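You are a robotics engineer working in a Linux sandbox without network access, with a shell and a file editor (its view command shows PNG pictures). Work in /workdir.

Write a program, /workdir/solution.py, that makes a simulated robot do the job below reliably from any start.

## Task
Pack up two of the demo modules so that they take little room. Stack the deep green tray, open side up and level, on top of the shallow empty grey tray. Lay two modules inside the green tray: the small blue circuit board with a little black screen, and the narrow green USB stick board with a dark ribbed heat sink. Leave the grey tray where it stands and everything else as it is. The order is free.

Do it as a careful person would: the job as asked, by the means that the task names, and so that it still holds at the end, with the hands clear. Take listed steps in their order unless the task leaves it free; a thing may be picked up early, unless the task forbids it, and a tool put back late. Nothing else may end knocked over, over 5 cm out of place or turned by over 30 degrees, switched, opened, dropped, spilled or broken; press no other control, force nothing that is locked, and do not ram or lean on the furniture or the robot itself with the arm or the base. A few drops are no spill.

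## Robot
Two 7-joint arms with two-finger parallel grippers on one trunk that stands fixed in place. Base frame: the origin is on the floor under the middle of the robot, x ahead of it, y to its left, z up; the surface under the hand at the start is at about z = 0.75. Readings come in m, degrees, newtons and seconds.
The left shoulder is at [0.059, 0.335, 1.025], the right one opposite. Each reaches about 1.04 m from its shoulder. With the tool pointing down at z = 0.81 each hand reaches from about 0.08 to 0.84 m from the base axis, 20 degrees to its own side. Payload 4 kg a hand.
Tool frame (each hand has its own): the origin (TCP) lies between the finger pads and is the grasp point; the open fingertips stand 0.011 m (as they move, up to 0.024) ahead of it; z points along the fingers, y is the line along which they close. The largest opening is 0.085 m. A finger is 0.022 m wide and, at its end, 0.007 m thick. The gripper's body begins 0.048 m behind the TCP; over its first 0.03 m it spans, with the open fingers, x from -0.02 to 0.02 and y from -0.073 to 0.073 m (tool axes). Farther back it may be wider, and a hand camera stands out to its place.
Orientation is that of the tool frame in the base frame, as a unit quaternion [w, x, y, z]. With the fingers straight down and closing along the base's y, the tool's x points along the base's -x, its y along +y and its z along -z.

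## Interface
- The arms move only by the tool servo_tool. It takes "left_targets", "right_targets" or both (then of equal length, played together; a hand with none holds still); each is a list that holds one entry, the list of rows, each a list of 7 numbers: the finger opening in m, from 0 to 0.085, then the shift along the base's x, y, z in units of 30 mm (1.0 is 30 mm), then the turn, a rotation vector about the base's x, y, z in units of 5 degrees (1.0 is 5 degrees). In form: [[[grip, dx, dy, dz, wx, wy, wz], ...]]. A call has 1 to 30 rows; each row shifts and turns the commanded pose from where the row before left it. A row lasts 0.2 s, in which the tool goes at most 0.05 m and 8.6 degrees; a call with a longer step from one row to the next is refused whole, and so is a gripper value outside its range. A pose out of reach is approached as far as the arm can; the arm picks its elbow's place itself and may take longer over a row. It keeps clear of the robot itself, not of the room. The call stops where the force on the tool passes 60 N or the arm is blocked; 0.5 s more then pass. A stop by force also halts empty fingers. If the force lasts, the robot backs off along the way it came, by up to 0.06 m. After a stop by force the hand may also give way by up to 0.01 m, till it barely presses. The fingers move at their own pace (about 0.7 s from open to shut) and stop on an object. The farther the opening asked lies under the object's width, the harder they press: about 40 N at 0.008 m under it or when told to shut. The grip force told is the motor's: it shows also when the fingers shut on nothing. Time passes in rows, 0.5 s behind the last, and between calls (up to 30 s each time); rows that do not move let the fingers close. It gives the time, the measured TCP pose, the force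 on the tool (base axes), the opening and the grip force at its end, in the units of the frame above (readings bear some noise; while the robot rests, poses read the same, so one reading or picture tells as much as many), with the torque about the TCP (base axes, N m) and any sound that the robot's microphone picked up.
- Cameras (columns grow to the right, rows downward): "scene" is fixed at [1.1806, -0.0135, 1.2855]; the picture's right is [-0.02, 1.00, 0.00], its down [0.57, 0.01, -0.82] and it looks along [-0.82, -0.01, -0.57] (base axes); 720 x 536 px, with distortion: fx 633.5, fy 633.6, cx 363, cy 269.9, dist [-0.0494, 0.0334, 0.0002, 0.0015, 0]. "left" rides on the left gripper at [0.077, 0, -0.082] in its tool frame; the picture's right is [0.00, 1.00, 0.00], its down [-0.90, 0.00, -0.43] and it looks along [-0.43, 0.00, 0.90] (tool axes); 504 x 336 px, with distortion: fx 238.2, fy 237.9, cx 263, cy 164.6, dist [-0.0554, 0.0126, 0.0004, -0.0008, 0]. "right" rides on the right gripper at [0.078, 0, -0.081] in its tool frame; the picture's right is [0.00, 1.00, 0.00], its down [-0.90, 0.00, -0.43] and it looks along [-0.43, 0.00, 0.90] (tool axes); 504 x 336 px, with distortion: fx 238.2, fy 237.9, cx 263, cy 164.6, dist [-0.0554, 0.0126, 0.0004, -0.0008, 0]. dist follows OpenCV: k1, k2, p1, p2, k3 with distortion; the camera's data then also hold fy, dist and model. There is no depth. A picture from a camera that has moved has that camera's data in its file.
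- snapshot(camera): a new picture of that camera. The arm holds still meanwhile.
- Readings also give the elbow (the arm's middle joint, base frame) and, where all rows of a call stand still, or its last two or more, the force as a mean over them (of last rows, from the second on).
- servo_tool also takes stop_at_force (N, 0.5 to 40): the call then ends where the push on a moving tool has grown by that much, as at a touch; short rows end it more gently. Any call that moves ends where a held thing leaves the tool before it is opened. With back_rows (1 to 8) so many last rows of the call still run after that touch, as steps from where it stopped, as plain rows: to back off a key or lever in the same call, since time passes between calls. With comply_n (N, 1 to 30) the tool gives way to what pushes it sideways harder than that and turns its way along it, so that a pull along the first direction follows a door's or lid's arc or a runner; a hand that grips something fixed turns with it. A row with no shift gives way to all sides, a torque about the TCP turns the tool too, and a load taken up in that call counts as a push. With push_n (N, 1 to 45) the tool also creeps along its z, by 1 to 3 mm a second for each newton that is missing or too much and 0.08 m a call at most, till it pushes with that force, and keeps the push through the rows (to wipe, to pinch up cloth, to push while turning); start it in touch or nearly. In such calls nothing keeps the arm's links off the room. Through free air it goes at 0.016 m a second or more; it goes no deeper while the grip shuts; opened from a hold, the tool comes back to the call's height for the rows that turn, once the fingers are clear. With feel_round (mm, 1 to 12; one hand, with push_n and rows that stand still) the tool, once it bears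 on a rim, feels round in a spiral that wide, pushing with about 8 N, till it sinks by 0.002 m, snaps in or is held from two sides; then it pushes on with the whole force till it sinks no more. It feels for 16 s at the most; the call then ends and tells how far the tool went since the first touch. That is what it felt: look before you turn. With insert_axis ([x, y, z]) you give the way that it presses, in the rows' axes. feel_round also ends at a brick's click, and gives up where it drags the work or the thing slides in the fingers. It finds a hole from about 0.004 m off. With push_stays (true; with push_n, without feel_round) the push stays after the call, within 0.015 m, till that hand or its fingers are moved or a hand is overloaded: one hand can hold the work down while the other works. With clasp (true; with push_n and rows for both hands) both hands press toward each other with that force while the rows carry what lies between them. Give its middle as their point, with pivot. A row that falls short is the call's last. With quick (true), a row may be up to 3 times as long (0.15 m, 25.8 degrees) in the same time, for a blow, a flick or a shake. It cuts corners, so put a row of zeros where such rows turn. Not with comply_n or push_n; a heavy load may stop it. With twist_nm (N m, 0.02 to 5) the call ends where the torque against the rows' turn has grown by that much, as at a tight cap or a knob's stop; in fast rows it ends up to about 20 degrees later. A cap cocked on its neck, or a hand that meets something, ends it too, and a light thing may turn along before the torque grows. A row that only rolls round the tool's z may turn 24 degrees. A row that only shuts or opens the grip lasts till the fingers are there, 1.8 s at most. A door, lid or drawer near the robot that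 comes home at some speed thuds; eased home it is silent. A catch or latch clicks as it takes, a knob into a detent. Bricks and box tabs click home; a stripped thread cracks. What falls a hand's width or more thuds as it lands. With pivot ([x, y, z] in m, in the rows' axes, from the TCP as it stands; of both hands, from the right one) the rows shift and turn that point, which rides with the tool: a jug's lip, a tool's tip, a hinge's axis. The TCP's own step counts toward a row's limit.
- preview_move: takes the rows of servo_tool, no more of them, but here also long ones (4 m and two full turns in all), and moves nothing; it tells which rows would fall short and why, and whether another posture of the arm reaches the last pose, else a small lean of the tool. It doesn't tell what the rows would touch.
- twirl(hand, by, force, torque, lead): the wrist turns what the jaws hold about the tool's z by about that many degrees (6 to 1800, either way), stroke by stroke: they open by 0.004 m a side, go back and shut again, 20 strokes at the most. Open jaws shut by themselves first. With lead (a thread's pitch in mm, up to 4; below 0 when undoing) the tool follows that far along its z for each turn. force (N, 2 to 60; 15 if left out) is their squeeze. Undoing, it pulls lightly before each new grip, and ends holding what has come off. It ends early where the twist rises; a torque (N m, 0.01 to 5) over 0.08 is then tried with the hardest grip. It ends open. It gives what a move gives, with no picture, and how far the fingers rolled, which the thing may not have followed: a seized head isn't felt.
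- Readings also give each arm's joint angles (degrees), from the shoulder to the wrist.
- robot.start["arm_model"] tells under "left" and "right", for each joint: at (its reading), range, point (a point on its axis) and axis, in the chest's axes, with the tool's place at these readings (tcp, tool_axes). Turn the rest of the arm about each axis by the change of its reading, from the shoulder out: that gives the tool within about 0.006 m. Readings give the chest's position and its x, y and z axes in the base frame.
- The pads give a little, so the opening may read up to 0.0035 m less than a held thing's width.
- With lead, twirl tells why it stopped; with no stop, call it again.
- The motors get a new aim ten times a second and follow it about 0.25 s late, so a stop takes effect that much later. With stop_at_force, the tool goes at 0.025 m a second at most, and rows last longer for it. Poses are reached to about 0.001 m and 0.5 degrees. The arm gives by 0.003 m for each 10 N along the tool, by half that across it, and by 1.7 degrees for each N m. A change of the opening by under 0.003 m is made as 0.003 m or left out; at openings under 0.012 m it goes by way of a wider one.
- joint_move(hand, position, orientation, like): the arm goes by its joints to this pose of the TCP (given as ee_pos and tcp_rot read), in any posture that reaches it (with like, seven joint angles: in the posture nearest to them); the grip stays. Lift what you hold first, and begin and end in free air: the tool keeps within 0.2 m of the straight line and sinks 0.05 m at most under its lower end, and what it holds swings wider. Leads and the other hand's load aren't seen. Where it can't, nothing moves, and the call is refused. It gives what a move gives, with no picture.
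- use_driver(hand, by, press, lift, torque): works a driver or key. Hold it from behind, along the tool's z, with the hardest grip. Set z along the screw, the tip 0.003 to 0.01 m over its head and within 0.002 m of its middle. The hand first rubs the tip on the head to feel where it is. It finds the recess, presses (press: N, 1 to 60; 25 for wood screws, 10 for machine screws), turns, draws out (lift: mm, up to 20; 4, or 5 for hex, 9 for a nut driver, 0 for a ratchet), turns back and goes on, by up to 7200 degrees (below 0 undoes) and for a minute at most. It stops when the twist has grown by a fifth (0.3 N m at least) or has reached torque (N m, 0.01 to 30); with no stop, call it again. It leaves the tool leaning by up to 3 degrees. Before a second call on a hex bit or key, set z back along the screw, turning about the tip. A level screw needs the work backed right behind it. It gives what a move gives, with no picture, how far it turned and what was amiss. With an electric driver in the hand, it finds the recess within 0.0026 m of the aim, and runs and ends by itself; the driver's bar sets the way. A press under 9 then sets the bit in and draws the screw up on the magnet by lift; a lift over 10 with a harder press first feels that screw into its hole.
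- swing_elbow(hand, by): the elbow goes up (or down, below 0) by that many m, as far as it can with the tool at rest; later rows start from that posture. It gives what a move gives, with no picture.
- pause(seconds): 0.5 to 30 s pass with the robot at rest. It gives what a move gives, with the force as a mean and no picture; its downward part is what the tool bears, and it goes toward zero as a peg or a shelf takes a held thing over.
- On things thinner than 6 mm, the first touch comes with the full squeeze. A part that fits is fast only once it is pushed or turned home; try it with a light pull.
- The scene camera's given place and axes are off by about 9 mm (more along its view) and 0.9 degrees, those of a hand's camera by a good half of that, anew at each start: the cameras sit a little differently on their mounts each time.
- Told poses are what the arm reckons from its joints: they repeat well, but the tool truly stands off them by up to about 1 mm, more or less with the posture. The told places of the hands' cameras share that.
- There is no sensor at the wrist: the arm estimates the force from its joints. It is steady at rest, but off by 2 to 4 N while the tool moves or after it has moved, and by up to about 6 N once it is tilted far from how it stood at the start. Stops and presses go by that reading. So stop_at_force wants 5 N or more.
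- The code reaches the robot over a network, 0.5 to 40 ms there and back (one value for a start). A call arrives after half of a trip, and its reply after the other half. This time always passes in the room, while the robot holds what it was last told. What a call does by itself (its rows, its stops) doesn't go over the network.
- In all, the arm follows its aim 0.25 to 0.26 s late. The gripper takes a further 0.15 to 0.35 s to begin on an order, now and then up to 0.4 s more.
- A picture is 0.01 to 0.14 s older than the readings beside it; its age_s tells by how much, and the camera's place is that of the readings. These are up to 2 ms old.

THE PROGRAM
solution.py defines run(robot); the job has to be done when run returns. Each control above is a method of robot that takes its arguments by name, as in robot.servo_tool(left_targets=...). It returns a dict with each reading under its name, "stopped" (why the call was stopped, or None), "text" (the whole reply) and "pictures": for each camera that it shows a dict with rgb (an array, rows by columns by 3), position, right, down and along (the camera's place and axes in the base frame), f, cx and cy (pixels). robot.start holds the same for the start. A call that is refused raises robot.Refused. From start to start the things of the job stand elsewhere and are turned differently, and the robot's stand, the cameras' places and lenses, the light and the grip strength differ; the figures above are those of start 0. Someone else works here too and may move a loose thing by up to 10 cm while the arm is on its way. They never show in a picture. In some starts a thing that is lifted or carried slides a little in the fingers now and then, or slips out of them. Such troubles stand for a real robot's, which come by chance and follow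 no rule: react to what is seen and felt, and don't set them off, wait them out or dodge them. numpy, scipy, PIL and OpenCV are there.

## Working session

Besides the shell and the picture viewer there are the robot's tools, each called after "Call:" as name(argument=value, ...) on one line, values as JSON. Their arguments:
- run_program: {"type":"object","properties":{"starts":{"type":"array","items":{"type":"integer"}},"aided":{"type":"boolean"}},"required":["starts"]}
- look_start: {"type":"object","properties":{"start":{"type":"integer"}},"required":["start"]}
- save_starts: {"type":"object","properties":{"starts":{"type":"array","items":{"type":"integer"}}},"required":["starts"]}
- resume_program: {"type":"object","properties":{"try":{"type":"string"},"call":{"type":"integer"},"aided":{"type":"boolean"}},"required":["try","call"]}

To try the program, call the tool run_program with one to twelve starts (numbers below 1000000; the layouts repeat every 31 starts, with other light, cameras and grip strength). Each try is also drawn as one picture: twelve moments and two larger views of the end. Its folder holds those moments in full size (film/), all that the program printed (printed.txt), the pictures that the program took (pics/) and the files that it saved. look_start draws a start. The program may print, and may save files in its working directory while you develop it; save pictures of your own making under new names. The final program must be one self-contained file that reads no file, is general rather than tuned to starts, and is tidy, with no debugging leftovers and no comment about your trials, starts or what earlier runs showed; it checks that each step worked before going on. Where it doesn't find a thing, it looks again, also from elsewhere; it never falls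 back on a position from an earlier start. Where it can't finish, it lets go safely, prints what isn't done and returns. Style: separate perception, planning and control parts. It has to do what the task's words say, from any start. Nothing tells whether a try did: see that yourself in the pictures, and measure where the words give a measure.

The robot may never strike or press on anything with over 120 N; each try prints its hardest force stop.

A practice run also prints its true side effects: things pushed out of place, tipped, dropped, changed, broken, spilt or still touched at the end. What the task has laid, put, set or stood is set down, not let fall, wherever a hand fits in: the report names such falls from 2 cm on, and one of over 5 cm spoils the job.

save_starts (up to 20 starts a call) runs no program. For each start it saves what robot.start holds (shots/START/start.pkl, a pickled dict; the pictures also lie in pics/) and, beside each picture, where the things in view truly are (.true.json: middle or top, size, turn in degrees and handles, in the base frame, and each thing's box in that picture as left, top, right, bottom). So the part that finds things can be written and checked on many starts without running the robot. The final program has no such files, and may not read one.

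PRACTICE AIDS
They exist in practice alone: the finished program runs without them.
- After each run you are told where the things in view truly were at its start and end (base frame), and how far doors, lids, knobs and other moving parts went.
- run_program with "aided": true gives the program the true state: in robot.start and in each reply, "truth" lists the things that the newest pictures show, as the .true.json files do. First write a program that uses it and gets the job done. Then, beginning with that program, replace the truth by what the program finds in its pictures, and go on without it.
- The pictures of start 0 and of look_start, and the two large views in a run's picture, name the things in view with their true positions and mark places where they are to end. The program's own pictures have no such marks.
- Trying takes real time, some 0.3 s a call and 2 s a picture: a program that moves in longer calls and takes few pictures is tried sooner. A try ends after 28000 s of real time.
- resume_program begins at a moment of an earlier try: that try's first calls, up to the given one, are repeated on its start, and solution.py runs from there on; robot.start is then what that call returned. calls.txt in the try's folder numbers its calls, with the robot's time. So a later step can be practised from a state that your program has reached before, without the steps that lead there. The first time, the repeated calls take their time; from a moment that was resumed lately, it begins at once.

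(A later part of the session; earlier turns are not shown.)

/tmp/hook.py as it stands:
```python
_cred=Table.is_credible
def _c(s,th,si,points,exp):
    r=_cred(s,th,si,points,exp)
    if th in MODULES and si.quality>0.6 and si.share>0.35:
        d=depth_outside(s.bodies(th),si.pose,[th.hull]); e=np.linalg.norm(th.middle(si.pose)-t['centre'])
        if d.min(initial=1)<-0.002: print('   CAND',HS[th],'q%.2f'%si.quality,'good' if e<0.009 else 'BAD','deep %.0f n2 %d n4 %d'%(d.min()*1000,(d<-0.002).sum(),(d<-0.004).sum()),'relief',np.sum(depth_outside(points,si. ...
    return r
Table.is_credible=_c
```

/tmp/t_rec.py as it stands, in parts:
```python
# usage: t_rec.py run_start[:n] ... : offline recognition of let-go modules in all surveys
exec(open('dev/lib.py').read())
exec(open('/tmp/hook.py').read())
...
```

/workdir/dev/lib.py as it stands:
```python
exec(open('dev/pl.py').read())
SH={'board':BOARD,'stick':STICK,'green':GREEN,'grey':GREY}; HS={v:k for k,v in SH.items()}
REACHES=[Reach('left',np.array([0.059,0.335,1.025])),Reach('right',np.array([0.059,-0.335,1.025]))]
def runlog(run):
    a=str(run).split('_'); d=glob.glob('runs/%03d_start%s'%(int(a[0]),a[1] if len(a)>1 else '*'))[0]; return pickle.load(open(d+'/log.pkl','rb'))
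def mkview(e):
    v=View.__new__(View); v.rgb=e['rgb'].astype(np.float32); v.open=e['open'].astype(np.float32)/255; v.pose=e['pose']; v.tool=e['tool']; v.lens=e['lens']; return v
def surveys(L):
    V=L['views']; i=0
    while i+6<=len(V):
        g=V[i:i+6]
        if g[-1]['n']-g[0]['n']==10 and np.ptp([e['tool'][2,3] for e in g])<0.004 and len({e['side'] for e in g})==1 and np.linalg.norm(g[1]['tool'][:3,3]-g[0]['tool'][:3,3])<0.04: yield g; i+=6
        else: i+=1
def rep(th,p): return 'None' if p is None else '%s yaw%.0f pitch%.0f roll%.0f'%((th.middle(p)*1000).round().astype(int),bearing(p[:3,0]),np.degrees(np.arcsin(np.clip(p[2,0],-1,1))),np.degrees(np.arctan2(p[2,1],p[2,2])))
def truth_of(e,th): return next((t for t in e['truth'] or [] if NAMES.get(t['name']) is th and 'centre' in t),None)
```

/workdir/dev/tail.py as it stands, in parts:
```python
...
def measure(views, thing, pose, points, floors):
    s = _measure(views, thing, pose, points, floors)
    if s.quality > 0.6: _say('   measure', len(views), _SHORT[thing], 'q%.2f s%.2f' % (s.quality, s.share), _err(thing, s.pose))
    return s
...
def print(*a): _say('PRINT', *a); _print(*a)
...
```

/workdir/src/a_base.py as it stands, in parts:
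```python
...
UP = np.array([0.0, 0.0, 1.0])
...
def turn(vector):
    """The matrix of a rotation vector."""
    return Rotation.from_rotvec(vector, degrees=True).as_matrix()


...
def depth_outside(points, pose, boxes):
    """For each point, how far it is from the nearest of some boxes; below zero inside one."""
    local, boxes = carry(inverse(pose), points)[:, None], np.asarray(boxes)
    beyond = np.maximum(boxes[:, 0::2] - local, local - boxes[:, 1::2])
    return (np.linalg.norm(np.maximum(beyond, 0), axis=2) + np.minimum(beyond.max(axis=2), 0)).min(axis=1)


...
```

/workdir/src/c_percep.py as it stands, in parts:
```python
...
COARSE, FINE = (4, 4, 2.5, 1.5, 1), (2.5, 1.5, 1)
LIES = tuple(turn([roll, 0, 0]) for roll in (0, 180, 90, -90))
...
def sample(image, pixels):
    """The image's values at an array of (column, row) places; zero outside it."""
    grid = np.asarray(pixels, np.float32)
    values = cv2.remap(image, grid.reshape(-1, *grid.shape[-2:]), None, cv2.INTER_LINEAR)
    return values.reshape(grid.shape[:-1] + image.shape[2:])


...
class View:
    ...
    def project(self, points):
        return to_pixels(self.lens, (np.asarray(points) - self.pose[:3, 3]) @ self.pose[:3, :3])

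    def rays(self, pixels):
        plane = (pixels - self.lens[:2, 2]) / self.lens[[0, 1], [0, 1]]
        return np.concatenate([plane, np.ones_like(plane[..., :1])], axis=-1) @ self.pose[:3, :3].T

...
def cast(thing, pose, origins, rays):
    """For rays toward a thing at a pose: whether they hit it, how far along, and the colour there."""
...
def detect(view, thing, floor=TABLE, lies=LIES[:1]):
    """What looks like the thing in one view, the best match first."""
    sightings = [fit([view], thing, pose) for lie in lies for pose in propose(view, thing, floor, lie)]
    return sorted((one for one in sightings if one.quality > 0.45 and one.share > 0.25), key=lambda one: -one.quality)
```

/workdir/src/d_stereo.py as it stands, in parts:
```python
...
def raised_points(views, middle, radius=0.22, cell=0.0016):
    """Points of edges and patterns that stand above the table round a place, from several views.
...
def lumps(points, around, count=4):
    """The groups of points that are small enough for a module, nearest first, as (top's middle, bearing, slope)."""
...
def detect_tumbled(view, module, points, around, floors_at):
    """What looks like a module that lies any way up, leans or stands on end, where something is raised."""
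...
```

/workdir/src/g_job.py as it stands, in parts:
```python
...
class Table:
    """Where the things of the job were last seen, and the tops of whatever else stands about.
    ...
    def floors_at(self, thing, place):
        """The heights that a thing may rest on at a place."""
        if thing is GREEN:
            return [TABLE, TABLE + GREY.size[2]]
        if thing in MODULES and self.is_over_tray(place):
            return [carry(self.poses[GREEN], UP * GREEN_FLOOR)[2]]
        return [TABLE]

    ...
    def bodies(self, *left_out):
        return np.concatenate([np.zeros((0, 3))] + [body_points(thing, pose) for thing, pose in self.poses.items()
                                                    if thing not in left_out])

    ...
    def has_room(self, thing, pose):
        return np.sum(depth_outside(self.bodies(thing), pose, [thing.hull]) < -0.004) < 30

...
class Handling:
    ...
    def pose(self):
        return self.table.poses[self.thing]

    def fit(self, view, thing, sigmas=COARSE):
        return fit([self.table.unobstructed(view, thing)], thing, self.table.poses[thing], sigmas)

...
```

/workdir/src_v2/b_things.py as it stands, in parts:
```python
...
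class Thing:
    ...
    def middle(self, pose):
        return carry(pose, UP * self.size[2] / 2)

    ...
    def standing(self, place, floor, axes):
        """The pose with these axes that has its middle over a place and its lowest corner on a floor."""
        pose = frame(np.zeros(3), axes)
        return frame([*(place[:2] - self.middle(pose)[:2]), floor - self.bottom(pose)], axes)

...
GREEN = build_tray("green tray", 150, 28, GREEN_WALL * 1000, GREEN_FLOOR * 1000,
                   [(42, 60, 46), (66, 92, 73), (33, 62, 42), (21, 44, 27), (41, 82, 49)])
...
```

Call:
run_program(starts=[1,4,5,7], aided=true)

```text
start 1: the program ran to its end; ended at 867 s after 629 calls; force stops 0; side effects: none; picture: runs/023_start1/film.png
truly, at the start (base frame, m): green dice tray middle [0.642, -0.027, 0.764], turned 55.0 degrees; grey plate tray middle [0.602, -0.355, 0.756], turned -21.0 degrees; blue signer board middle [0.866, -0.063, 0.759], turned 16.0 degrees; green dice tray top [0.642, -0.027, 0.752], turned 145.0 degrees; green stick miner middle [0.669, 0.158, 0.758], turned 0.0 degrees; round power plug middle [0.859, -0.285, 0.755], turned 90.0 degrees; white charging plug middle [0.861, -0.485, 0.754], turned 90.0 degrees
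truly, at the end (base frame, m): green dice tray middle [0.602, -0.359, 0.776], turned 70.0 degrees; blue signer board middle [0.614, -0.34, 0.772], turned 170.0 degrees; green dice tray top [0.602, -0.359, 0.764], turned 160.0 degrees; green stick miner middle [0.584, -0.38, 0.772], turned -113.0 degrees
truly, parts that move: wallet down key slides from 0 (shut) to 1 (open) mm: -0 at the start, -0 to -0 on the way, -0 at the end; cased miner fan turns from 0 (shut) to 360 (open) degrees: 0 at the start, 0 to 0 on the way, 0 at the end; wallet on key slides from 0 (shut) to 1 (open) mm: -0 at the start, -0 to -0 on the way, -0 at the end; touchscreen wallet side button slides from 0 (shut) to 0 (open) mm: -0 at the start, -0 to -0 on the way, -0 at the end; wallet ok key slides from 0 (shut) to 1 (open) mm: -0 at the start, -0 to -0 on the way, -0 at the end; wallet f key slides from 0 (shut) to 1 (open) mm: -0 at the start, -0 to -0 on the way, -0 at the end; signer select button slides from 0 (shut) to 0 (open) mm: -0 at the start, -0 to -0 on the way, -0 at the end; cased miner page button slides from 0 (shut) to 1 (open) mm: -0 at the start, -0 to -0 on the way, -0 at the end
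Setback: STAGED drop of board.
Setback: stopped in row 2 (left hand): the held thing left the tool; the commanded pose is now the measured one.
Setback: STAGED drop of stick.
Setback: STAGED drop of green.
Done: both modules lie in the green tray, which stands on the grey tray.

start 4: the program ran to its end; ended at 1514 s after 893 calls; force stops 0; side effects: signer tipped; picture: runs/023_start4/film.png
truly, at the start (base frame, m): green dice tray middle [0.585, 0.0, 0.764], turned 5.0 degrees; grey plate tray middle [0.713, -0.29, 0.756], turned -48.0 degrees; blue signer board middle [0.822, 0.137, 0.759], turned -173.0 degrees; green dice tray top [0.585, 0.0, 0.752], turned 95.0 degrees; green stick miner middle [0.669, 0.158, 0.758], turned 0.0 degrees; black touchscreen wallet middle [0.866, -0.187, 0.756], turned -169.0 degrees; orange opening pick middle [0.877, -0.154, 0.751], turned 176.0 degrees; round power plug middle [0.86, -0.285, 0.755], turned 90.0 degrees; laminated guide board middle [0.857, 0.28, 0.752], turned 180.0 degrees
truly, at the end (base frame, m): green dice tray middle [0.716, -0.288, 0.776], turned -48.0 degrees; blue signer board middle [0.769, -0.305, 0.774], turned -143.0 degrees; green dice tray top [0.716, -0.288, 0.764], turned 42.0 degrees; green stick miner middle [0.757, -0.274, 0.807], turned -33.0 degrees
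truly, parts that move: centre punch tip slides from 0 (shut) to 12 (open) mm: -0 at the start, -0 to -0 on the way, -0 at the end; cased miner fan turns from 0 (shut) to 360 (open) degrees: 0 at the start, 0 to 0 on the way, 0 at the end; signer select button slides from 0 (shut) to 0 (open) mm: -0 at the start, -0 to -0 on the way, -0 at the end; bare miner board fan turns from 0 (shut) to 360 (open) degrees: 0 at the start, 0 to 0 on the way, 0 at the end; touchscreen wallet side button slides from 0 (shut) to 0 (open) mm: -0 at the start, -0 to -0 on the way, -0 at the end; cased miner reset button slides from 0 (shut) to 1 (open) mm: -0 at the start, -0 to -0 on the way, -0 at the end; signer b key slides from 0 (shut) to 0 (open) mm: -0 at the start, -0 to -0 on the way, -0 at the end; signer c key slides from 0 (shut) to 0 (open) mm: -0 at the start, -0 to -0 on the way, -0 at the end
Setback: STAGED drop of board.
Setback: STAGED drop of board.
Setback: STAGED drop of stick.
Setback: the hand touched something on its way to the USB stick board.
Setback: the USB stick board is not where it was.
Setback: the hand touched something on its way to the USB stick board.
Setback: the USB stick board is nowhere to be seen.
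Setback: STAGED drop of green.
Setback: the USB stick board is nowhere to be seen.
Setback: the USB stick board is nowhere to be seen.
Not done: the blue board is not in the green tray.
Not done: the USB stick board is not in the green tray.

start 5: the program ran to its end; ended at 689 s after 515 calls; force stops 0; side effects: none; picture: runs/023_start5/film.png
truly, at the start (base frame, m): green dice tray middle [0.568, 0.023, 0.764], turned 172.0 degrees; grey plate tray middle [0.567, -0.218, 0.756], turned -138.0 degrees; blue signer board middle [0.855, 0.208, 0.759], turned 165.0 degrees; green dice tray top [0.568, 0.023, 0.752], turned -98.0 degrees; green stick miner middle [0.669, 0.258, 0.758], turned 0.0 degrees; laminated guide board middle [0.857, 0.38, 0.752], turned 180.0 degrees; round power plug middle [0.86, -0.185, 0.755], turned 90.0 degrees; black touchscreen wallet middle [0.866, -0.087, 0.756], turned -169.0 degrees
truly, at the end (base frame, m): green dice tray middle [0.569, -0.218, 0.776], turned -139.0 degrees; blue signer board middle [0.589, -0.199, 0.772], turned -49.0 degrees; green dice tray top [0.569, -0.218, 0.764], turned -49.0 degrees; green stick miner middle [0.534, -0.227, 0.772], turned 42.0 degrees; spray bottle trigger middle [0.56, -0.688, 0.975], turned to -0.0 degrees (shut 0.0, open 20.0); signer select button middle [0.604, -0.216, 0.782], slid to -0.0 (shut 0.0, open 0.0); signer c key middle [0.569, -0.186, 0.78], slid to -0.0 (shut 0.0, open 0.0); signer b key middle [0.574, -0.182, 0.78], slid to -0.0 (shut 0.0, open 0.0); signer a key middle [0.579, -0.177, 0.78], slid to -0.0 (shut 0.0, open 0.0); grey signer memory card middle [0.571, -0.178, 0.768], turned -138.0 degrees; spray bottle middle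 [0.56, -0.725, 0.885], turned -90.0 degrees
truly, parts that move: spray bottle trigger turns from 0 (shut) to 20 (open) degrees: -0 at the start, -0 to -0 on the way, -0 at the end; centre punch tip slides from 0 (shut) to 12 (open) mm: -0 at the start, -0 to -0 on the way, -0 at the end; cased miner fan turns from 0 (shut) to 360 (open) degrees: 0 at the start, 0 to 0 on the way, 0 at the end; signer select button slides from 0 (shut) to 0 (open) mm: -0 at the start, -0 to -0 on the way, -0 at the end; touchscreen wallet side button slides from 0 (shut) to 0 (open) mm: -0 at the start, -0 to -0 on the way, -0 at the end; cased miner reset button slides from 0 (shut) to 1 (open) mm: -0 at the start, -0 to -0 on the way, -0 at the end; cased miner page button slides from 0 (shut) to 1 (open) mm: -0 at the start, -0 to -0 on the way, -0 at the end; signer a key slides from 0 (shut) to 0 (open) mm: -0 at the start, -0 to -0 on the way, -0 at the end
Setback: STAGED drop of board.
Setback: the hand touched something on its way to the blue board.
Setback: STAGED drop of stick.
Setback: STAGED drop of green.
Setback: the hand touched something on its way to the green tray.
Done: both modules lie in the green tray, which stands on the grey tray.

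start 7: the program ran to its end; ended at 313 s after 248 calls; force stops 0; side effects: none; picture: runs/023_start7/film.png
truly, at the start (base frame, m): green dice tray middle [0.603, 0.024, 0.764], turned 97.0 degrees; grey plate tray middle [0.637, -0.145, 0.756], turned 155.0 degrees; blue signer board middle [0.779, 0.117, 0.759], turned 177.0 degrees; green dice tray top [0.603, 0.024, 0.752], turned -173.0 degrees; green stick miner middle [0.619, 0.208, 0.758], turned 0.0 degrees; touchscreen wallet side button middle [0.781, -0.107, 0.757], slid to -0.0 (shut 0.0, open 0.0); black touchscreen wallet middle [0.816, -0.137, 0.756], turned -169.0 degrees; round power plug middle [0.809, -0.235, 0.755], turned 90.0 degrees; orange opening pick middle [0.827, -0.104, 0.751], turned 176.0 degrees; clear usb dongle middle [0.858, -0.077, 0.755], turned 68.0 degrees; laminated guide board middle [0.807, 0.33, 0.752], turned 180.0 degrees; grey signer memory card middle [0.807, 0.115, 0.755], turned 87.0 degrees; oblong blank backup plate middle [0.883, -0.048, 0.753], turned 143.0 degrees; handwritten note card middle [0.895, -0.129, 0.751], turned -176.0 degrees
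truly, at the end (base frame, m): green dice tray middle [0.637, -0.143, 0.776], turned 65.0 degrees; grey plate tray middle [0.637, -0.145, 0.756], turned 155.0 degrees; blue signer board middle [0.678, -0.124, 0.772], turned -126.0 degrees; green dice tray top [0.637, -0.143, 0.764], turned 155.0 degrees; green stick miner middle [0.616, -0.142, 0.777], turned 157.0 degrees; spray bottle trigger middle [0.51, -0.738, 0.975], turned to -0.0 degrees (shut 0.0, open 20.0); spray bottle middle [0.51, -0.775, 0.885], turned -90.0 degrees
truly, parts that move: touchscreen wallet side button slides from 0 (shut) to 0 (open) mm: -0 at the start, -0 to -0 on the way, -0 at the end; spray bottle trigger turns from 0 (shut) to 20 (open) degrees: -0 at the start, -0 to -0 on the way, -0 at the end; cased miner fan turns from 0 (shut) to 360 (open) degrees: 0 at the start, 0 to 0 on the way, 0 at the end; wallet on key slides from 0 (shut) to 1 (open) mm: -0 at the start, -0 to -0 on the way, -0 at the end; centre punch tip slides from 0 (shut) to 12 (open) mm: -0 at the start, -0 to -0 on the way, -0 at the end; signer select button slides from 0 (shut) to 0 (open) mm: -0 at the start, -0 to -0 on the way, -0 at the end; signer b key slides from 0 (shut) to 0 (open) mm: -0 at the start, -0 to -0 on the way, -0 at the end; signer c key slides from 0 (shut) to 0 (open) mm: -0 at the start, -0 to -0 on the way, -0 at the end
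Setback: STAGED drop of board.
Setback: STAGED drop of stick.
Setback: STAGED drop of green.
Done: both modules lie in the green tray, which stands on the grey tray.
```

```bash
cd /workdir; grep -E "grip |PRINT|lowered|DRAG|TRANSFER|measure 6|slide \w+ [1-9]" runs/023_start4/log.txt | awk '!/measure/ || !seen[$1 $5]++' | cut -c1-125 | head -90
```

```text
 16  25.8    measure 6 green q0.95 s1.00 (585 -0 764) y5 l0 E(-0 -0 0)-0 T0
 16  25.8    measure 6 stick q0.86 s0.79 (670 156 758) y89 l0 E(1 -2 0)-1 T90
 16  25.8 TRANSFER board
 28  46.0    measure 6 board q0.95 s0.97 (822 136 758) y-173 l0 E(-0 -1 -1)-0 T0
 28  46.0  grip left (818 136 779) h2 t15 w29 o49 sq3 gap20 
 35  54.7   lowered 1.2 F[-0.9, 2.0, -0.9] 
 53  71.2 PRINT Setback: STAGED drop of board.
 65  78.5    measure 6 green q0.95 s1.00 (585 -0 764) y4 l0 E(-0 -0 0)-1 T0
 65  78.5    measure 6 board q0.91 s0.92 (685 65 774) y-146 l26 E(-0 -3 2)0 T28
 65  78.5    measure 6 stick q0.85 s0.78 (670 156 758) y89 l0 E(1 -2 0)-1 T90
 65  78.5 TRANSFER board
 77  93.5    measure 6 board q0.96 s0.95 (685 67 771) y-146 l25 E(0 -1 -1)-0 T28
 77  93.5  grip left (692 71 786) h49 t0 w32 o57 sq20 gap8 [10s]
 84 112.9   lowered 1.1 F[-0.3, 1.7, -0.2] 
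 98 124.9 PRINT Setback: STAGED drop of board.
110 133.6    measure 6 green q0.91 s1.00 (584 -0 764) y5 l0 E(-1 -0 0)-0 T0
110 133.6    measure 6 board q0.77 s0.97 (648 -36 771) y-85 l175 E(13 -69 5)-19 T97
110 133.6    measure 6 stick q0.86 s0.78 (670 156 758) y89 l0 E(1 -2 0)-1 T90
110 133.6 TRANSFER board
122 150.0    measure 6 board q0.77 s0.98 (648 -35 771) y95 l172 E(13 -68 5)161 T97
122 150.0  grip None [12s]
122 150.0  DRAG right (644 -35 806) h0 t15 -> (618 -20 806) h0 t15 
134 189.4   lowered -0.7 F[-0.1, 1.9, 0.6] 
148 199.0    measure 6 green q0.91 s1.00 (586 1 764) y6 l0 E(1 1 0)1 T0
148 199.0    measure 6 board q0.73 s0.97 (648 -32 775) y96 l179 E(13 -65 9)162 T97
148 199.0    measure 6 stick q0.85 s0.73 (669 157 758) y90 l0 E(-0 -1 0)-0 T90
148 199.0 TRANSFER board
160 214.0    measure 6 board q0.78 s0.98 (649 -33 772) y96 l179 E(14 -66 6)162 T97
160 214.0  grip None [12s]
160 214.0  DRAG right (645 -33 806) h0 t15 -> (619 -18 806) h0 t15 
165 243.1   lowered 4.5 F[0.8, 0.3, 0.2] 
179 254.3    measure 6 green q0.91 s1.00 (586 1 764) y6 l0 E(1 1 -0)1 T0
179 254.3    measure 6 board q0.74 s0.97 (649 -32 774) y96 l179 E(14 -66 8)162 T97
179 254.3    measure 6 stick q0.84 s0.75 (669 157 758) y90 l0 E(-0 -1 0)-0 T90
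179 254.3 TRANSFER board
191 273.7    measure 6 board q0.78 s0.98 (650 -33 774) y96 l179 E(15 -67 8)162 T97
191 273.7  grip None [12s]
191 273.7  DRAG right (647 -33 808) h15 t10 -> (621 -18 808) h15 t10 
196 301.8   lowered 3.3 F[-1.3, 1.1, 5.8] 
210 312.5    measure 6 green q0.91 s1.00 (584 3 764) y6 l0 E(1 1 -0)0 T0
210 312.5    measure 6 board q0.75 s0.97 (647 -29 774) y96 l179 E(14 -65 8)162 T97
210 312.5    measure 6 stick q0.84 s0.75 (669 158 758) y89 l0 E(-0 -0 0)-1 T90
210 312.5 TRANSFER board
222 329.1    measure 6 board q0.77 s0.98 (648 -30 774) y96 l179 E(15 -66 8)162 T97
222 329.1  grip None [13s]
222 329.1  DRAG right (646 -31 808) h15 t10 -> (620 -16 808) h15 t10 
227 358.4   lowered 3.3 F[-0.6, 0.9, 7.1] 
241 369.2    measure 6 green q0.91 s1.00 (581 5 764) y6 l0 E(0 1 -0)0 T0
241 369.2    measure 6 board q0.75 s0.97 (644 -28 774) y96 l179 E(14 -65 8)162 T97
241 369.2    measure 6 stick q0.85 s0.74 (669 157 758) y89 l0 E(-0 -1 0)-1 T90
241 369.2 TRANSFER board
253 385.5    measure 6 board q0.77 s0.97 (645 -29 774) y96 l179 E(15 -66 8)162 T97
253 385.5  grip None [14s]
253 385.5  DRAG right (643 -29 808) h15 t10 -> (617 -14 808) h15 t10 
258 418.1   lowered 3.4 F[-0.8, 1.5, 5.8] 
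272 428.9    measure 6 green q0.91 s1.00 (581 5 764) y6 l0 E(0 1 -0)0 T0
272 428.9    measure 6 board q0.75 s0.98 (645 -28 774) y96 l179 E(15 -65 8)162 T97
272 428.9    measure 6 stick q0.86 s0.72 (669 158 758) y90 l0 E(-0 -0 0)-0 T90
272 428.9 TRANSFER stick
285 452.6    measure 6 stick q0.95 s0.85 (670 159 758) y90 l0 E(1 1 0)-0 T90
285 452.6  grip left (669 140 777) h270 t0 w26 o44 sq0 gap20 
292 463.5   lowered 0.3 F[1.7, 0.9, -1.3] 
308 478.1 PRINT Setback: STAGED drop of stick.
320 486.0    measure 6 green q0.88 s0.88 (581 4 764) y6 l0 E(0 -0 -0)0 T0
320 486.0    measure 6 board q0.78 s0.98 (644 -30 773) y96 l169 E(9 -69 7)171 T97
320 486.0 TRANSFER stick
368 556.5    measure 6 stick q0.71 s0.55 (601 40 795) y84 l90 E(-1 -1 -0)-39 T179
368 556.5  grip left (596 49 797) h-57 t50 w26 o44 sq0 gap10 [15s]
375 589.3   lowered 4.8 F[0.9, 2.3, 1.3] 
375 589.3 PRINT Setback: the hand touched something on its way to the USB stick board.
388 598.3    measure 6 green q0.91 s0.82 (581 4 764) y6 l0 E(0 -0 -0)-0 T0
388 598.3    measure 6 board q0.77 s0.98 (644 -30 773) y95 l169 E(9 -70 7)170 T97
388 598.3    measure 6 stick q0.76 s0.64 (602 41 795) y-44 l90 E(-0 -0 -0)-167 T179
388 598.3 TRANSFER stick
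424 656.6    measure 6 stick q0.81 s0.69 (602 41 795) y-75 l90 E(0 -0 -0)162 T179
424 656.6  grip right (608 32 797) h123 t50 w26 o44 sq0 gap10 [17s]
430 692.3 PRINT Setback: the USB stick board is not where it was.
443 702.7    measure 6 green q0.91 s0.82 (583 5 764) y7 l0 E(2 1 -0)1 T0
443 702.7    measure 6 board q0.75 s0.97 (644 -27 775) y96 l178 E(9 -67 9)171 T97
443 702.7 TRANSFER stick
455 727.4    measure 6 stick q0.73 s0.61 (603 43 795) y178 l90 E(1 2 -0)55 T179
455 727.4  grip left (596 51 797) h-48 t50 w26 o48 sq4 gap8 [20s]
463 770.0   lowered 4.2 F[0.3, 3.7, 2.2] 
463 770.0 PRINT Setback: the hand touched something on its way to the USB stick board.
476 778.9    measure 6 green q0.91 s0.81 (581 4 764) y6 l0 E(0 -0 -0)-0 T0
476 778.9    measure 6 board q0.77 s0.98 (643 -30 773) y96 l172 E(7 -70 7)171 T97
476 778.9    measure 6 stick q0.77 s0.64 (602 41 795) y54 l90 E(-0 -0 -0)-69 T179
476 778.9 TRANSFER stick
488 810.4    measure 6 stick q0.62 s0.87 (645 -6 773) y-79 l178 E(43 -47 -22)158 T179
565 949.4 PRINT Setback: the USB stick board is nowhere to be seen.
```

```bash
cd /workdir && python3 dev/vl.py 23_4 3 1.25 100p 102p 106p 124 310p 378p
```

```text
(no output)
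```

View /workdir/dev/m1.png

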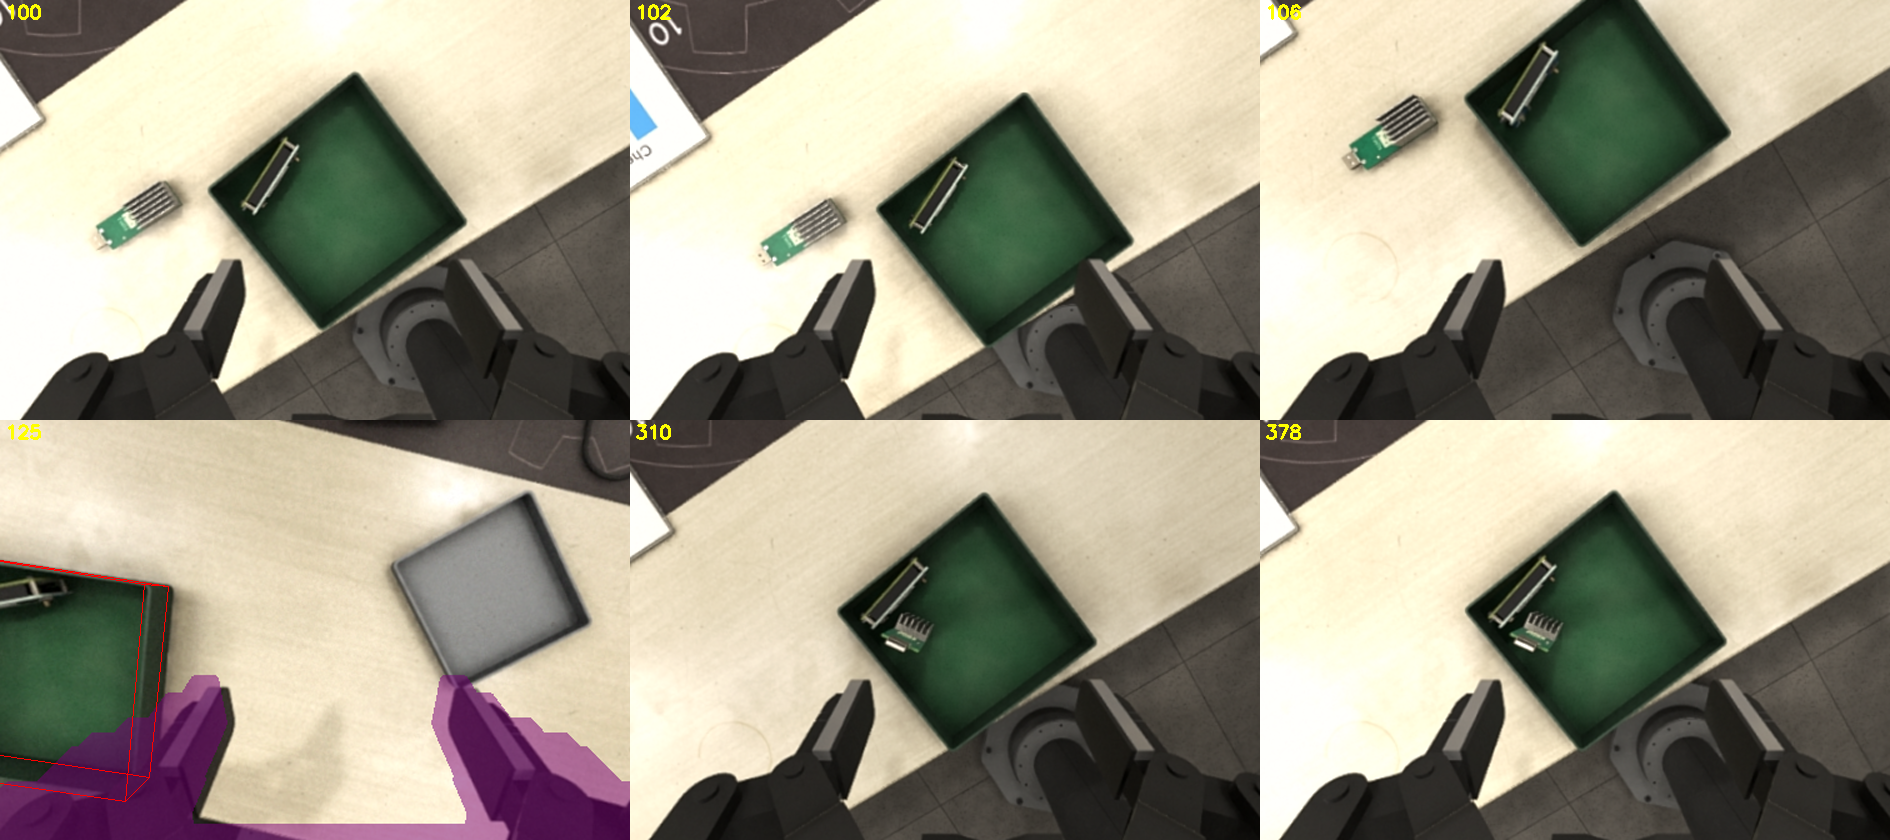

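```bash
cd /workdir && cat dev/t_rec.py; cat > dev/t_cand.py <<'EOF'
exec(open('dev/lib.py').read())
run,n,nm=sys.argv[1].split(':'); L=runlog(run); th=SH[nm]
g=next(g for g in surveys(L) if g[-1]['n']==int(n)); V=[mkview(e) for e in g]
nxt=next(e for e in L['views'] if e['n']>int(n)); T=Table(); T.poses={SH[k]:p for k,p in nxt['poses'].items() if k!=nm}
around=GREEN.middle(T.poses[GREEN]); P=raised_points(V,around); t=truth_of(g[0],th); print('true',t['centre'],t['yaw'],t['tilt'])
apart=P[spatial.KDTree(T.bodies(th)*[1,1,.6]).query(P*[1,1,.6])[0]>0.006]
print('lumps',[(np.round(a*1000),round(b),round(c)) for a,b,c in lumps(apart,around)])
ims=[]
for kind,C in (('detect',detect(V[0],th,T.floors_at(th,around)[0])),('tumbled',detect_tumbled(V[0],th,apart,around,T.floors_at))):
    for c in C[:8]:
        s=measure(V,th,c.pose,P,T.floors_at)
        print(kind,'q%.2f ->'%c.quality,'e%.2f a%.2f'%(s.explained,s.alike),rep(th,s.pose),'pts',np.sum(depth_outside(P,s.pose,[th.hull])<0.005),np.sum(depth_outside(apart,s.pose,[th.hull])<0.005),T.has_room(th,s.pose))
EOF
python3 dev/t_cand.py 23_4:110:board
```

```text
# usage: t_rec.py run_start[:n] ... : offline recognition of let-go modules in all surveys
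exec(open('dev/lib.py').read())
for a in sys.argv[1:]:
    run,*ns=a.split(':'); L=runlog(run); seen=set()
    for g in surveys(L):
        if ns and min(abs(g[-1]['n']-int(n)) for n in ns)>4: continue
        V=[mkview(e) for e in g]; mid=V[0].at_height(np.array([263.,165.]),TABLE+0.01); P=None
        for th in MODULES:
            t=truth_of(g[0],th)
            if t is None or np.linalg.norm((t['centre']-mid)[:2])>0.12: continue
            key=(th,*np.round(np.array(t['centre'])*200),t['tilt'])
            usual=abs(t['tilt']-(90 if th is STICK else 0))<3
            if key in seen or (usual and not os.environ.get('ALL')): continue
            seen.add(key)
            if P is None: P=raised_points(V,mid)
            S=Search.__new__(Search); S.table=T=Table(); T.poses={SH[k]:p for k,p in g[0]['poses'].items() if SH[k] is not th}
            if GREEN in T.poses and np.linalg.norm((T.poses[GREEN][:3,3]-mid)[:2])<0.05:
                p=S.recognise(V,GREEN,P,mid)
                if p is not None: T.note(GREEN,p)
            T.let_go[th]=frame([*mid[:2]+0.05,0.8])
            t0=time.time(); p=S.recognise(V,th,P,mid)
            print(run,g[-1]['n'],HS[th],'T',t['tilt'],'|',rep(th,p),'' if p is None else 'err %s dyaw %.0f q%.2f'%(((th.middle(p)-t['centre'])*1000).round().astype(int),wrap(bearing(p[:3,0])-t['yaw']-90*(th is STICK),180),fit(V,th,p,()).quality),'%.0fs'%(time.time()-t0),flush=True)
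true [0.635, 0.033, 0.766] -66.0 97
lumps [(array([633.,  31., 782.]), 112, 1)]
tumbled q0.64 -> e0.74 a0.44 [640  45 775] yaw-84 pitch0 roll173 pts 470 212 True
tumbled q0.63 -> e0.86 a0.71 [648 -36 772] yaw-85 pitch-0 roll-175 pts 239 7 True
tumbled q0.62 -> e0.86 a0.72 [648 -35 771] yaw95 pitch-1 roll173 pts 227 10 True
tumbled q0.61 -> e0.76 a0.46 [640  45 775] yaw96 pitch-1 roll-174 pts 466 209 True
tumbled q0.58 -> e0.76 a0.46 [640  45 775] yaw96 pitch-0 roll-174 pts 466 209 True
tumbled q0.54 -> e0.74 a0.44 [640  45 775] yaw-84 pitch0 roll173 pts 471 213 True
tumbled q0.41 -> e0.50 a0.31 [640  54 774] yaw98 pitch-1 roll8 pts 407 168 False
tumbled q0.38 -> e0.40 a0.39 [639  59 774] yaw-84 pitch1 roll-7 pts 378 150 True
```

```bash
cd /workdir && cat >> dev/t_cand.py <<'EOF'
if len(sys.argv)>2:
    for c in C:
        if abs(c.pose[2,2])<0.5 and abs(c.pose[2,0])<0.5:
            s=measure(V,th,c.pose,P,T.floors_at); print('side q%.2f e%.2f a%.2f'%(c.quality,c.explained,c.alike),rep(th,c.pose),'-> e%.2f a%.2f'%(s.explained,s.alike),rep(th,s.pose))
    def render(v,pose):
        px=np.dstack(np.meshgrid(np.arange(0,504,.25),np.arange(0,336,.25))); c=(v.project(th.middle(pose))*4).astype(int); px=px[c[1]-180:c[1]+180,c[0]-180:c[0]+180]
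        real=sample(v.rgb,px); hit,_,col=cast(th,pose,v.pose[:3,3],v.rays(px))
        return [x.clip(0,255).astype(np.uint8)[...,::-1].copy() for x in (real,np.where(hit[...,None],col,real))]
    for yaw,lie in ((t['yaw'],2),(t['yaw'],3)):
        s=fit(V,th,th.standing(np.array(t['centre']),0.752,turn(UP*yaw)@LIES[lie]),FINE); print('from truth e%.2f a%.2f'%(s.explained,s.alike),rep(th,s.pose))
        ims+=render(V[0],s.pose)+render(V[3],s.pose)
    pm(ims,'dev/m1.png',4)
EOF
python3 dev/t_cand.py 23_4:110:board v | tail -14
```

```text
side q0.36 e0.30 a0.42 [650 -13 776] yaw-66 pitch-1 roll-90 -> e0.85 a0.69 [649 -33 769] yaw-85 pitch1 roll-119
side q0.31 e0.16 a0.45 [648  -4 776] yaw114 pitch1 roll-90 -> e-0.57 a0.19 [653 -11 769] yaw103 pitch5 roll-20
side q0.30 e0.18 a0.42 [650 -13 776] yaw114 pitch1 roll90 -> e0.86 a0.65 [655 -38 766] yaw95 pitch-0 roll90
side q0.28 e0.12 a0.44 [623  53 777] yaw112 pitch1 roll-90 -> e-0.24 a0.42 [619  65 766] yaw113 pitch0 roll-90
side q0.21 e0.00 a0.42 [620  54 777] yaw-66 pitch-1 roll-90 -> e-0.14 a0.44 [619  62 766] yaw-65 pitch0 roll-90
side q0.19 e0.10 a0.28 [637  30 777] yaw-60 pitch-1 roll90 -> e0.01 a0.19 [641  35 774] yaw-58 pitch-1 roll-7
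side q0.15 e-0.13 a0.42 [623  52 777] yaw-67 pitch-1 roll90 -> e-0.41 a0.38 [620  63 766] yaw-67 pitch-0 roll90
side q0.11 e-0.02 a0.25 [647  -2 776] yaw-65 pitch-1 roll90 -> e-0.03 a0.15 [649  -8 771] yaw-80 pitch-8 roll22
side q0.06 e0.05 a0.06 [636  29 777] yaw122 pitch1 roll-90 -> e-0.59 a0.41 [644  39 774] yaw145 pitch2 roll9
side q0.06 e-0.10 a0.22 [637  25 777] yaw-56 pitch-1 roll-90 -> e0.66 a0.55 [645  -2 772] yaw-83 pitch-6 roll-168
side q0.02 e-0.23 a0.27 [620  53 777] yaw114 pitch1 roll90 -> e-0.31 a0.34 [621  60 766] yaw114 pitch0 roll90
side q-0.05 e-0.28 a0.17 [638  24 777] yaw127 pitch1 roll90 -> e0.07 a0.37 [651  -5 766] yaw118 pitch-0 roll90
from truth e0.66 a0.74 [633  31 766] yaw-67 pitch0 roll90
from truth e0.58 a0.55 [633  31 766] yaw-67 pitch0 roll-90
```

View /workdir/dev/m1.png

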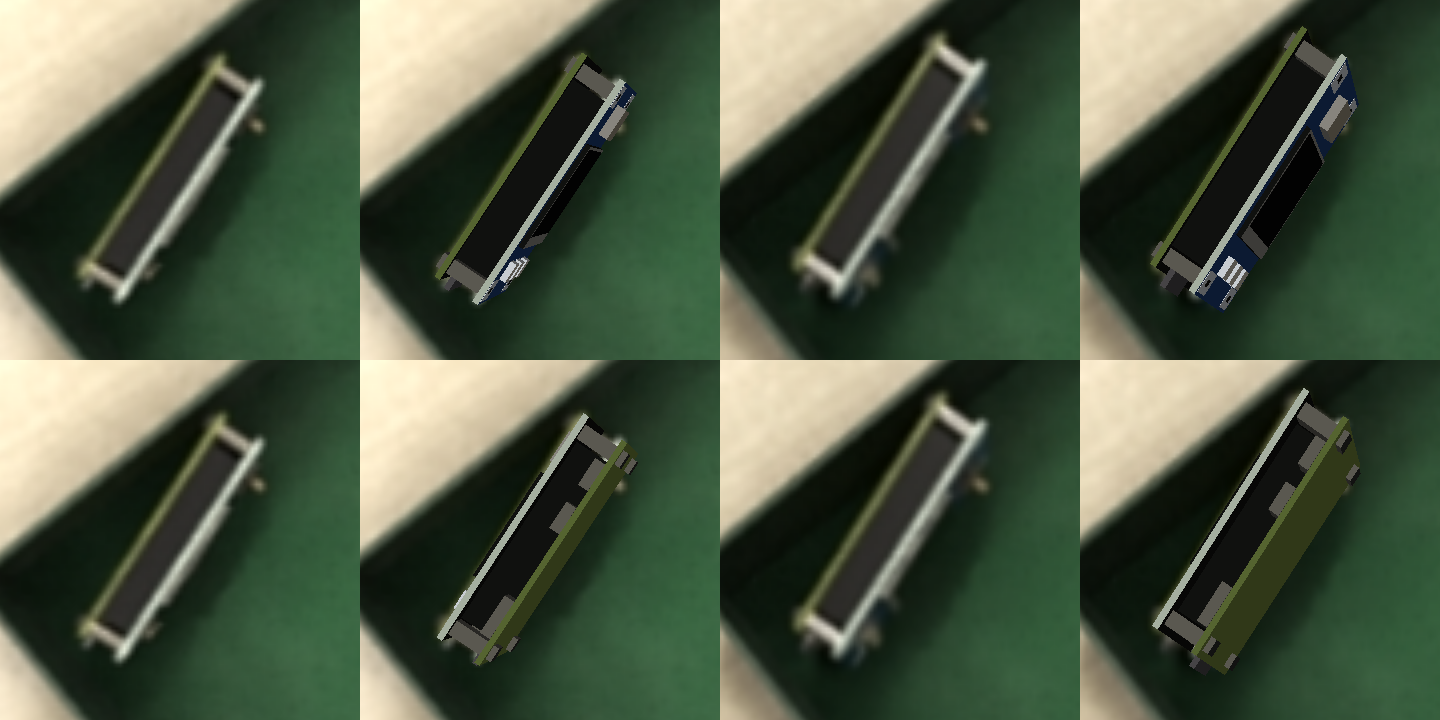

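```bash
cd /workdir && export OMP_NUM_THREADS=1; ls -d runs/01[2-8]_start* runs/020_start{18,23} runs/02[23]_* | sed 's/runs\/0*//; s/_start/_/' > /tmp/recruns; 
(python3 dev/t_rec.py $(awk 'NR%2' /tmp/recruns) > /tmp/rec0a.txt 2>&1 &
python3 dev/t_rec.py $(awk '!(NR%2)' /tmp/recruns) > /tmp/rec0b.txt 2>&1; wait); cat /tmp/rec0a.txt /tmp/rec0b.txt | sort > /tmp/rec0.txt; wc -l /tmp/rec0.txt; cut -c1-120 /tmp/rec0.txt | sed 's/ \+/ /g'
```

```text
38 /tmp/rec0.txt
 ~~~~~~^^^^^
 run,*ns=a.split(':'); L=runlog(run); seen=set()
 File "/workdir/dev/t_rec.py", line 4, in <module>
 File "<string>", line 5, in runlog
12_21 133 stick T 71 | [701 80 773] yaw-169 pitch-19 roll-13 err [2 0 0] dyaw -4 q0.92 2s
16_16 381 board T 90 | None 6s
16_16 62 board T 90 | [579 -60 766] yaw126 pitch0 roll-90 err [-1 0 -1] dyaw 1 q0.82 9s
17_2 106 board T 90 | [605 -60 766] yaw-59 pitch-0 roll-90 err [ 0 0 -1] dyaw 1 q0.81 7s
17_2 196 stick T 179 | [590 -17 795] yaw93 pitch90 roll174 err [1 0 0] dyaw 11 q0.82 8s
17_2 340 stick T 179 | [591 -19 795] yaw86 pitch90 roll178 err [1 0 0] dyaw 3 q0.83 7s
17_2 422 stick T 179 | [588 -22 795] yaw-66 pitch90 roll-16 err [1 0 0] dyaw 31 q0.82 8s
17_2 504 stick T 179 | [589 -24 795] yaw62 pitch90 roll172 err [1 1 0] dyaw -22 q0.82 7s
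17_2 545 stick T 179 | [588 -24 795] yaw89 pitch90 roll-180 err [1 0 0] dyaw 5 q0.81 8s
17_2 75 board T 176 | [671 -18 758] yaw-58 pitch-0 roll-180 err [ 0 0 -2] dyaw 0 q0.90 9s
17_5 102 board T 29 | [668 24 772] yaw177 pitch30 roll0 err [-1 1 0] dyaw 1 q0.91 8s
17_5 160 board T 176 | [ 585 -106 758] yaw-8 pitch0 roll180 err [ 2 1 -2] dyaw -0 q0.84 11s
17_5 193 board T 176 | [573 32 760] yaw169 pitch-0 roll-180 err [ 3 1 -2] dyaw 0 q0.93 6s
17_5 239 board T 90 | [572 31 766] yaw169 pitch0 roll-90 err [ 1 1 -1] dyaw -0 q0.82 8s
17_5 412 board T 7 | [ 549 -143 773] yaw-153 pitch0 roll-0 err [2 1 3] dyaw 0 q0.94 3s
17_5 59 board T 28 | [671 45 773] yaw175 pitch28 roll-3 err [-1 0 1] dyaw 1 q0.92 9s
17_7 103 board T 28 | [704 56 771] yaw-172 pitch28 roll-0 err [ 4 2 -1] dyaw 1 q0.93 12s
17_7 234 stick T 108 | None 11s
17_7 302 board T 5 | [569 -79 771] yaw-180 pitch0 roll-0 err [ 0 -1 2] dyaw 0 q0.95 3s
17_7 302 stick T 111 | [581 -39 784] yaw-16 pitch19 roll3 err [2 1 4] dyaw -6 q0.79 11s
17_7 60 board T 28 | [703 53 773] yaw-170 pitch27 roll-1 err [3 1 1] dyaw 1 q0.93 12s
22_24 70 board T 25 | [629 -24 773] yaw-95 pitch-25 roll1 err [ 0 -1 0] dyaw 1 q0.92 3s
23_4 110 board T 97 | [647 -34 773] yaw95 pitch-2 roll167 err [ 12 -67 7] dyaw -19 q0.79 10s
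23_4 241 board T 97 | [644 -27 775] yaw97 pitch0 roll-179 err [ 14 -64 9] dyaw -17 q0.76 8s
23_4 320 board T 97 | None 12s
23_4 320 stick T 179 | None 10s
23_4 628 board T 176 | [ 749 -236 772] yaw-130 pitch0 roll-180 err [ 2 1 -2] dyaw 2 q0.92 11s
23_4 628 stick T 179 | None 10s
23_4 65 board T 28 | [685 65 774] yaw-146 pitch20 roll-16 err [ 0 -3 2] dyaw 0 q0.91 3s
23_4 662 board T 176 | None 8s
23_4 662 stick T 179 | None 7s
23_7 117 stick T 130 | [576 89 784] yaw116 pitch37 roll-94 err [ 3 3 -5] dyaw -88 q0.87 10s
FileNotFoundError: [Errno 2] No such file or directory: 'runs/015_start16/log.pkl'
Traceback (most recent call last):
```

```bash
cd /workdir && export OMP_NUM_THREADS=1; sed -i '/^15_/d' /tmp/recruns; cat > dev/recall.sh <<'EOF'
#!/bin/bash
export OMP_NUM_THREADS=1
python3 dev/t_rec.py $(awk 'NR%2' /tmp/recruns) > /tmp/ra.txt 2>&1 &
python3 dev/t_rec.py $(awk '!(NR%2)' /tmp/recruns) > /tmp/rb.txt 2>&1; wait
cat /tmp/ra.txt /tmp/rb.txt | sort | sed 's/ \+/ /g' > $1
python3 - $1 <<'PY'
import re,sys
L=open(sys.argv[1]).read().strip().split('\n'); bad=[]
for l in L:
    m=re.search(r'err \[ ?(-?\d+) (-?\d+) (-?\d+)\] dyaw (-?\d+)',l)
    if not m or max(abs(int(m[i])) for i in (1,2,3))>5: bad.append(l)
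print(len(L),'cases',len(bad),'bad'); print('\n'.join(b[:110] for b in bad))
PY
EOF
chmod +x dev/recall.sh; dev/recall.sh /tmp/rec0.txt
```

```text
67 cases 14 bad
16_16 381 board T 90 | None 6s
17_7 234 stick T 108 | None 9s
23_1 316 board T 62 | None 1s
23_1 514 stick T 99 | None 1s
23_1 65 board T 90 | None 9s
23_4 110 board T 97 | [647 -34 773] yaw95 pitch-2 roll167 err [ 12 -67 7] dyaw -19 q0.79 12s
23_4 241 board T 97 | [644 -27 775] yaw97 pitch0 roll-179 err [ 14 -64 9] dyaw -17 q0.76 9s
23_4 320 board T 97 | None 15s
23_4 320 stick T 179 | None 12s
23_4 628 stick T 179 | None 10s
23_4 662 board T 176 | None 8s
23_4 662 stick T 179 | None 7s
23_5 153 board T 176 | None 3s
23_5 242 board T 90 | None 2s
```

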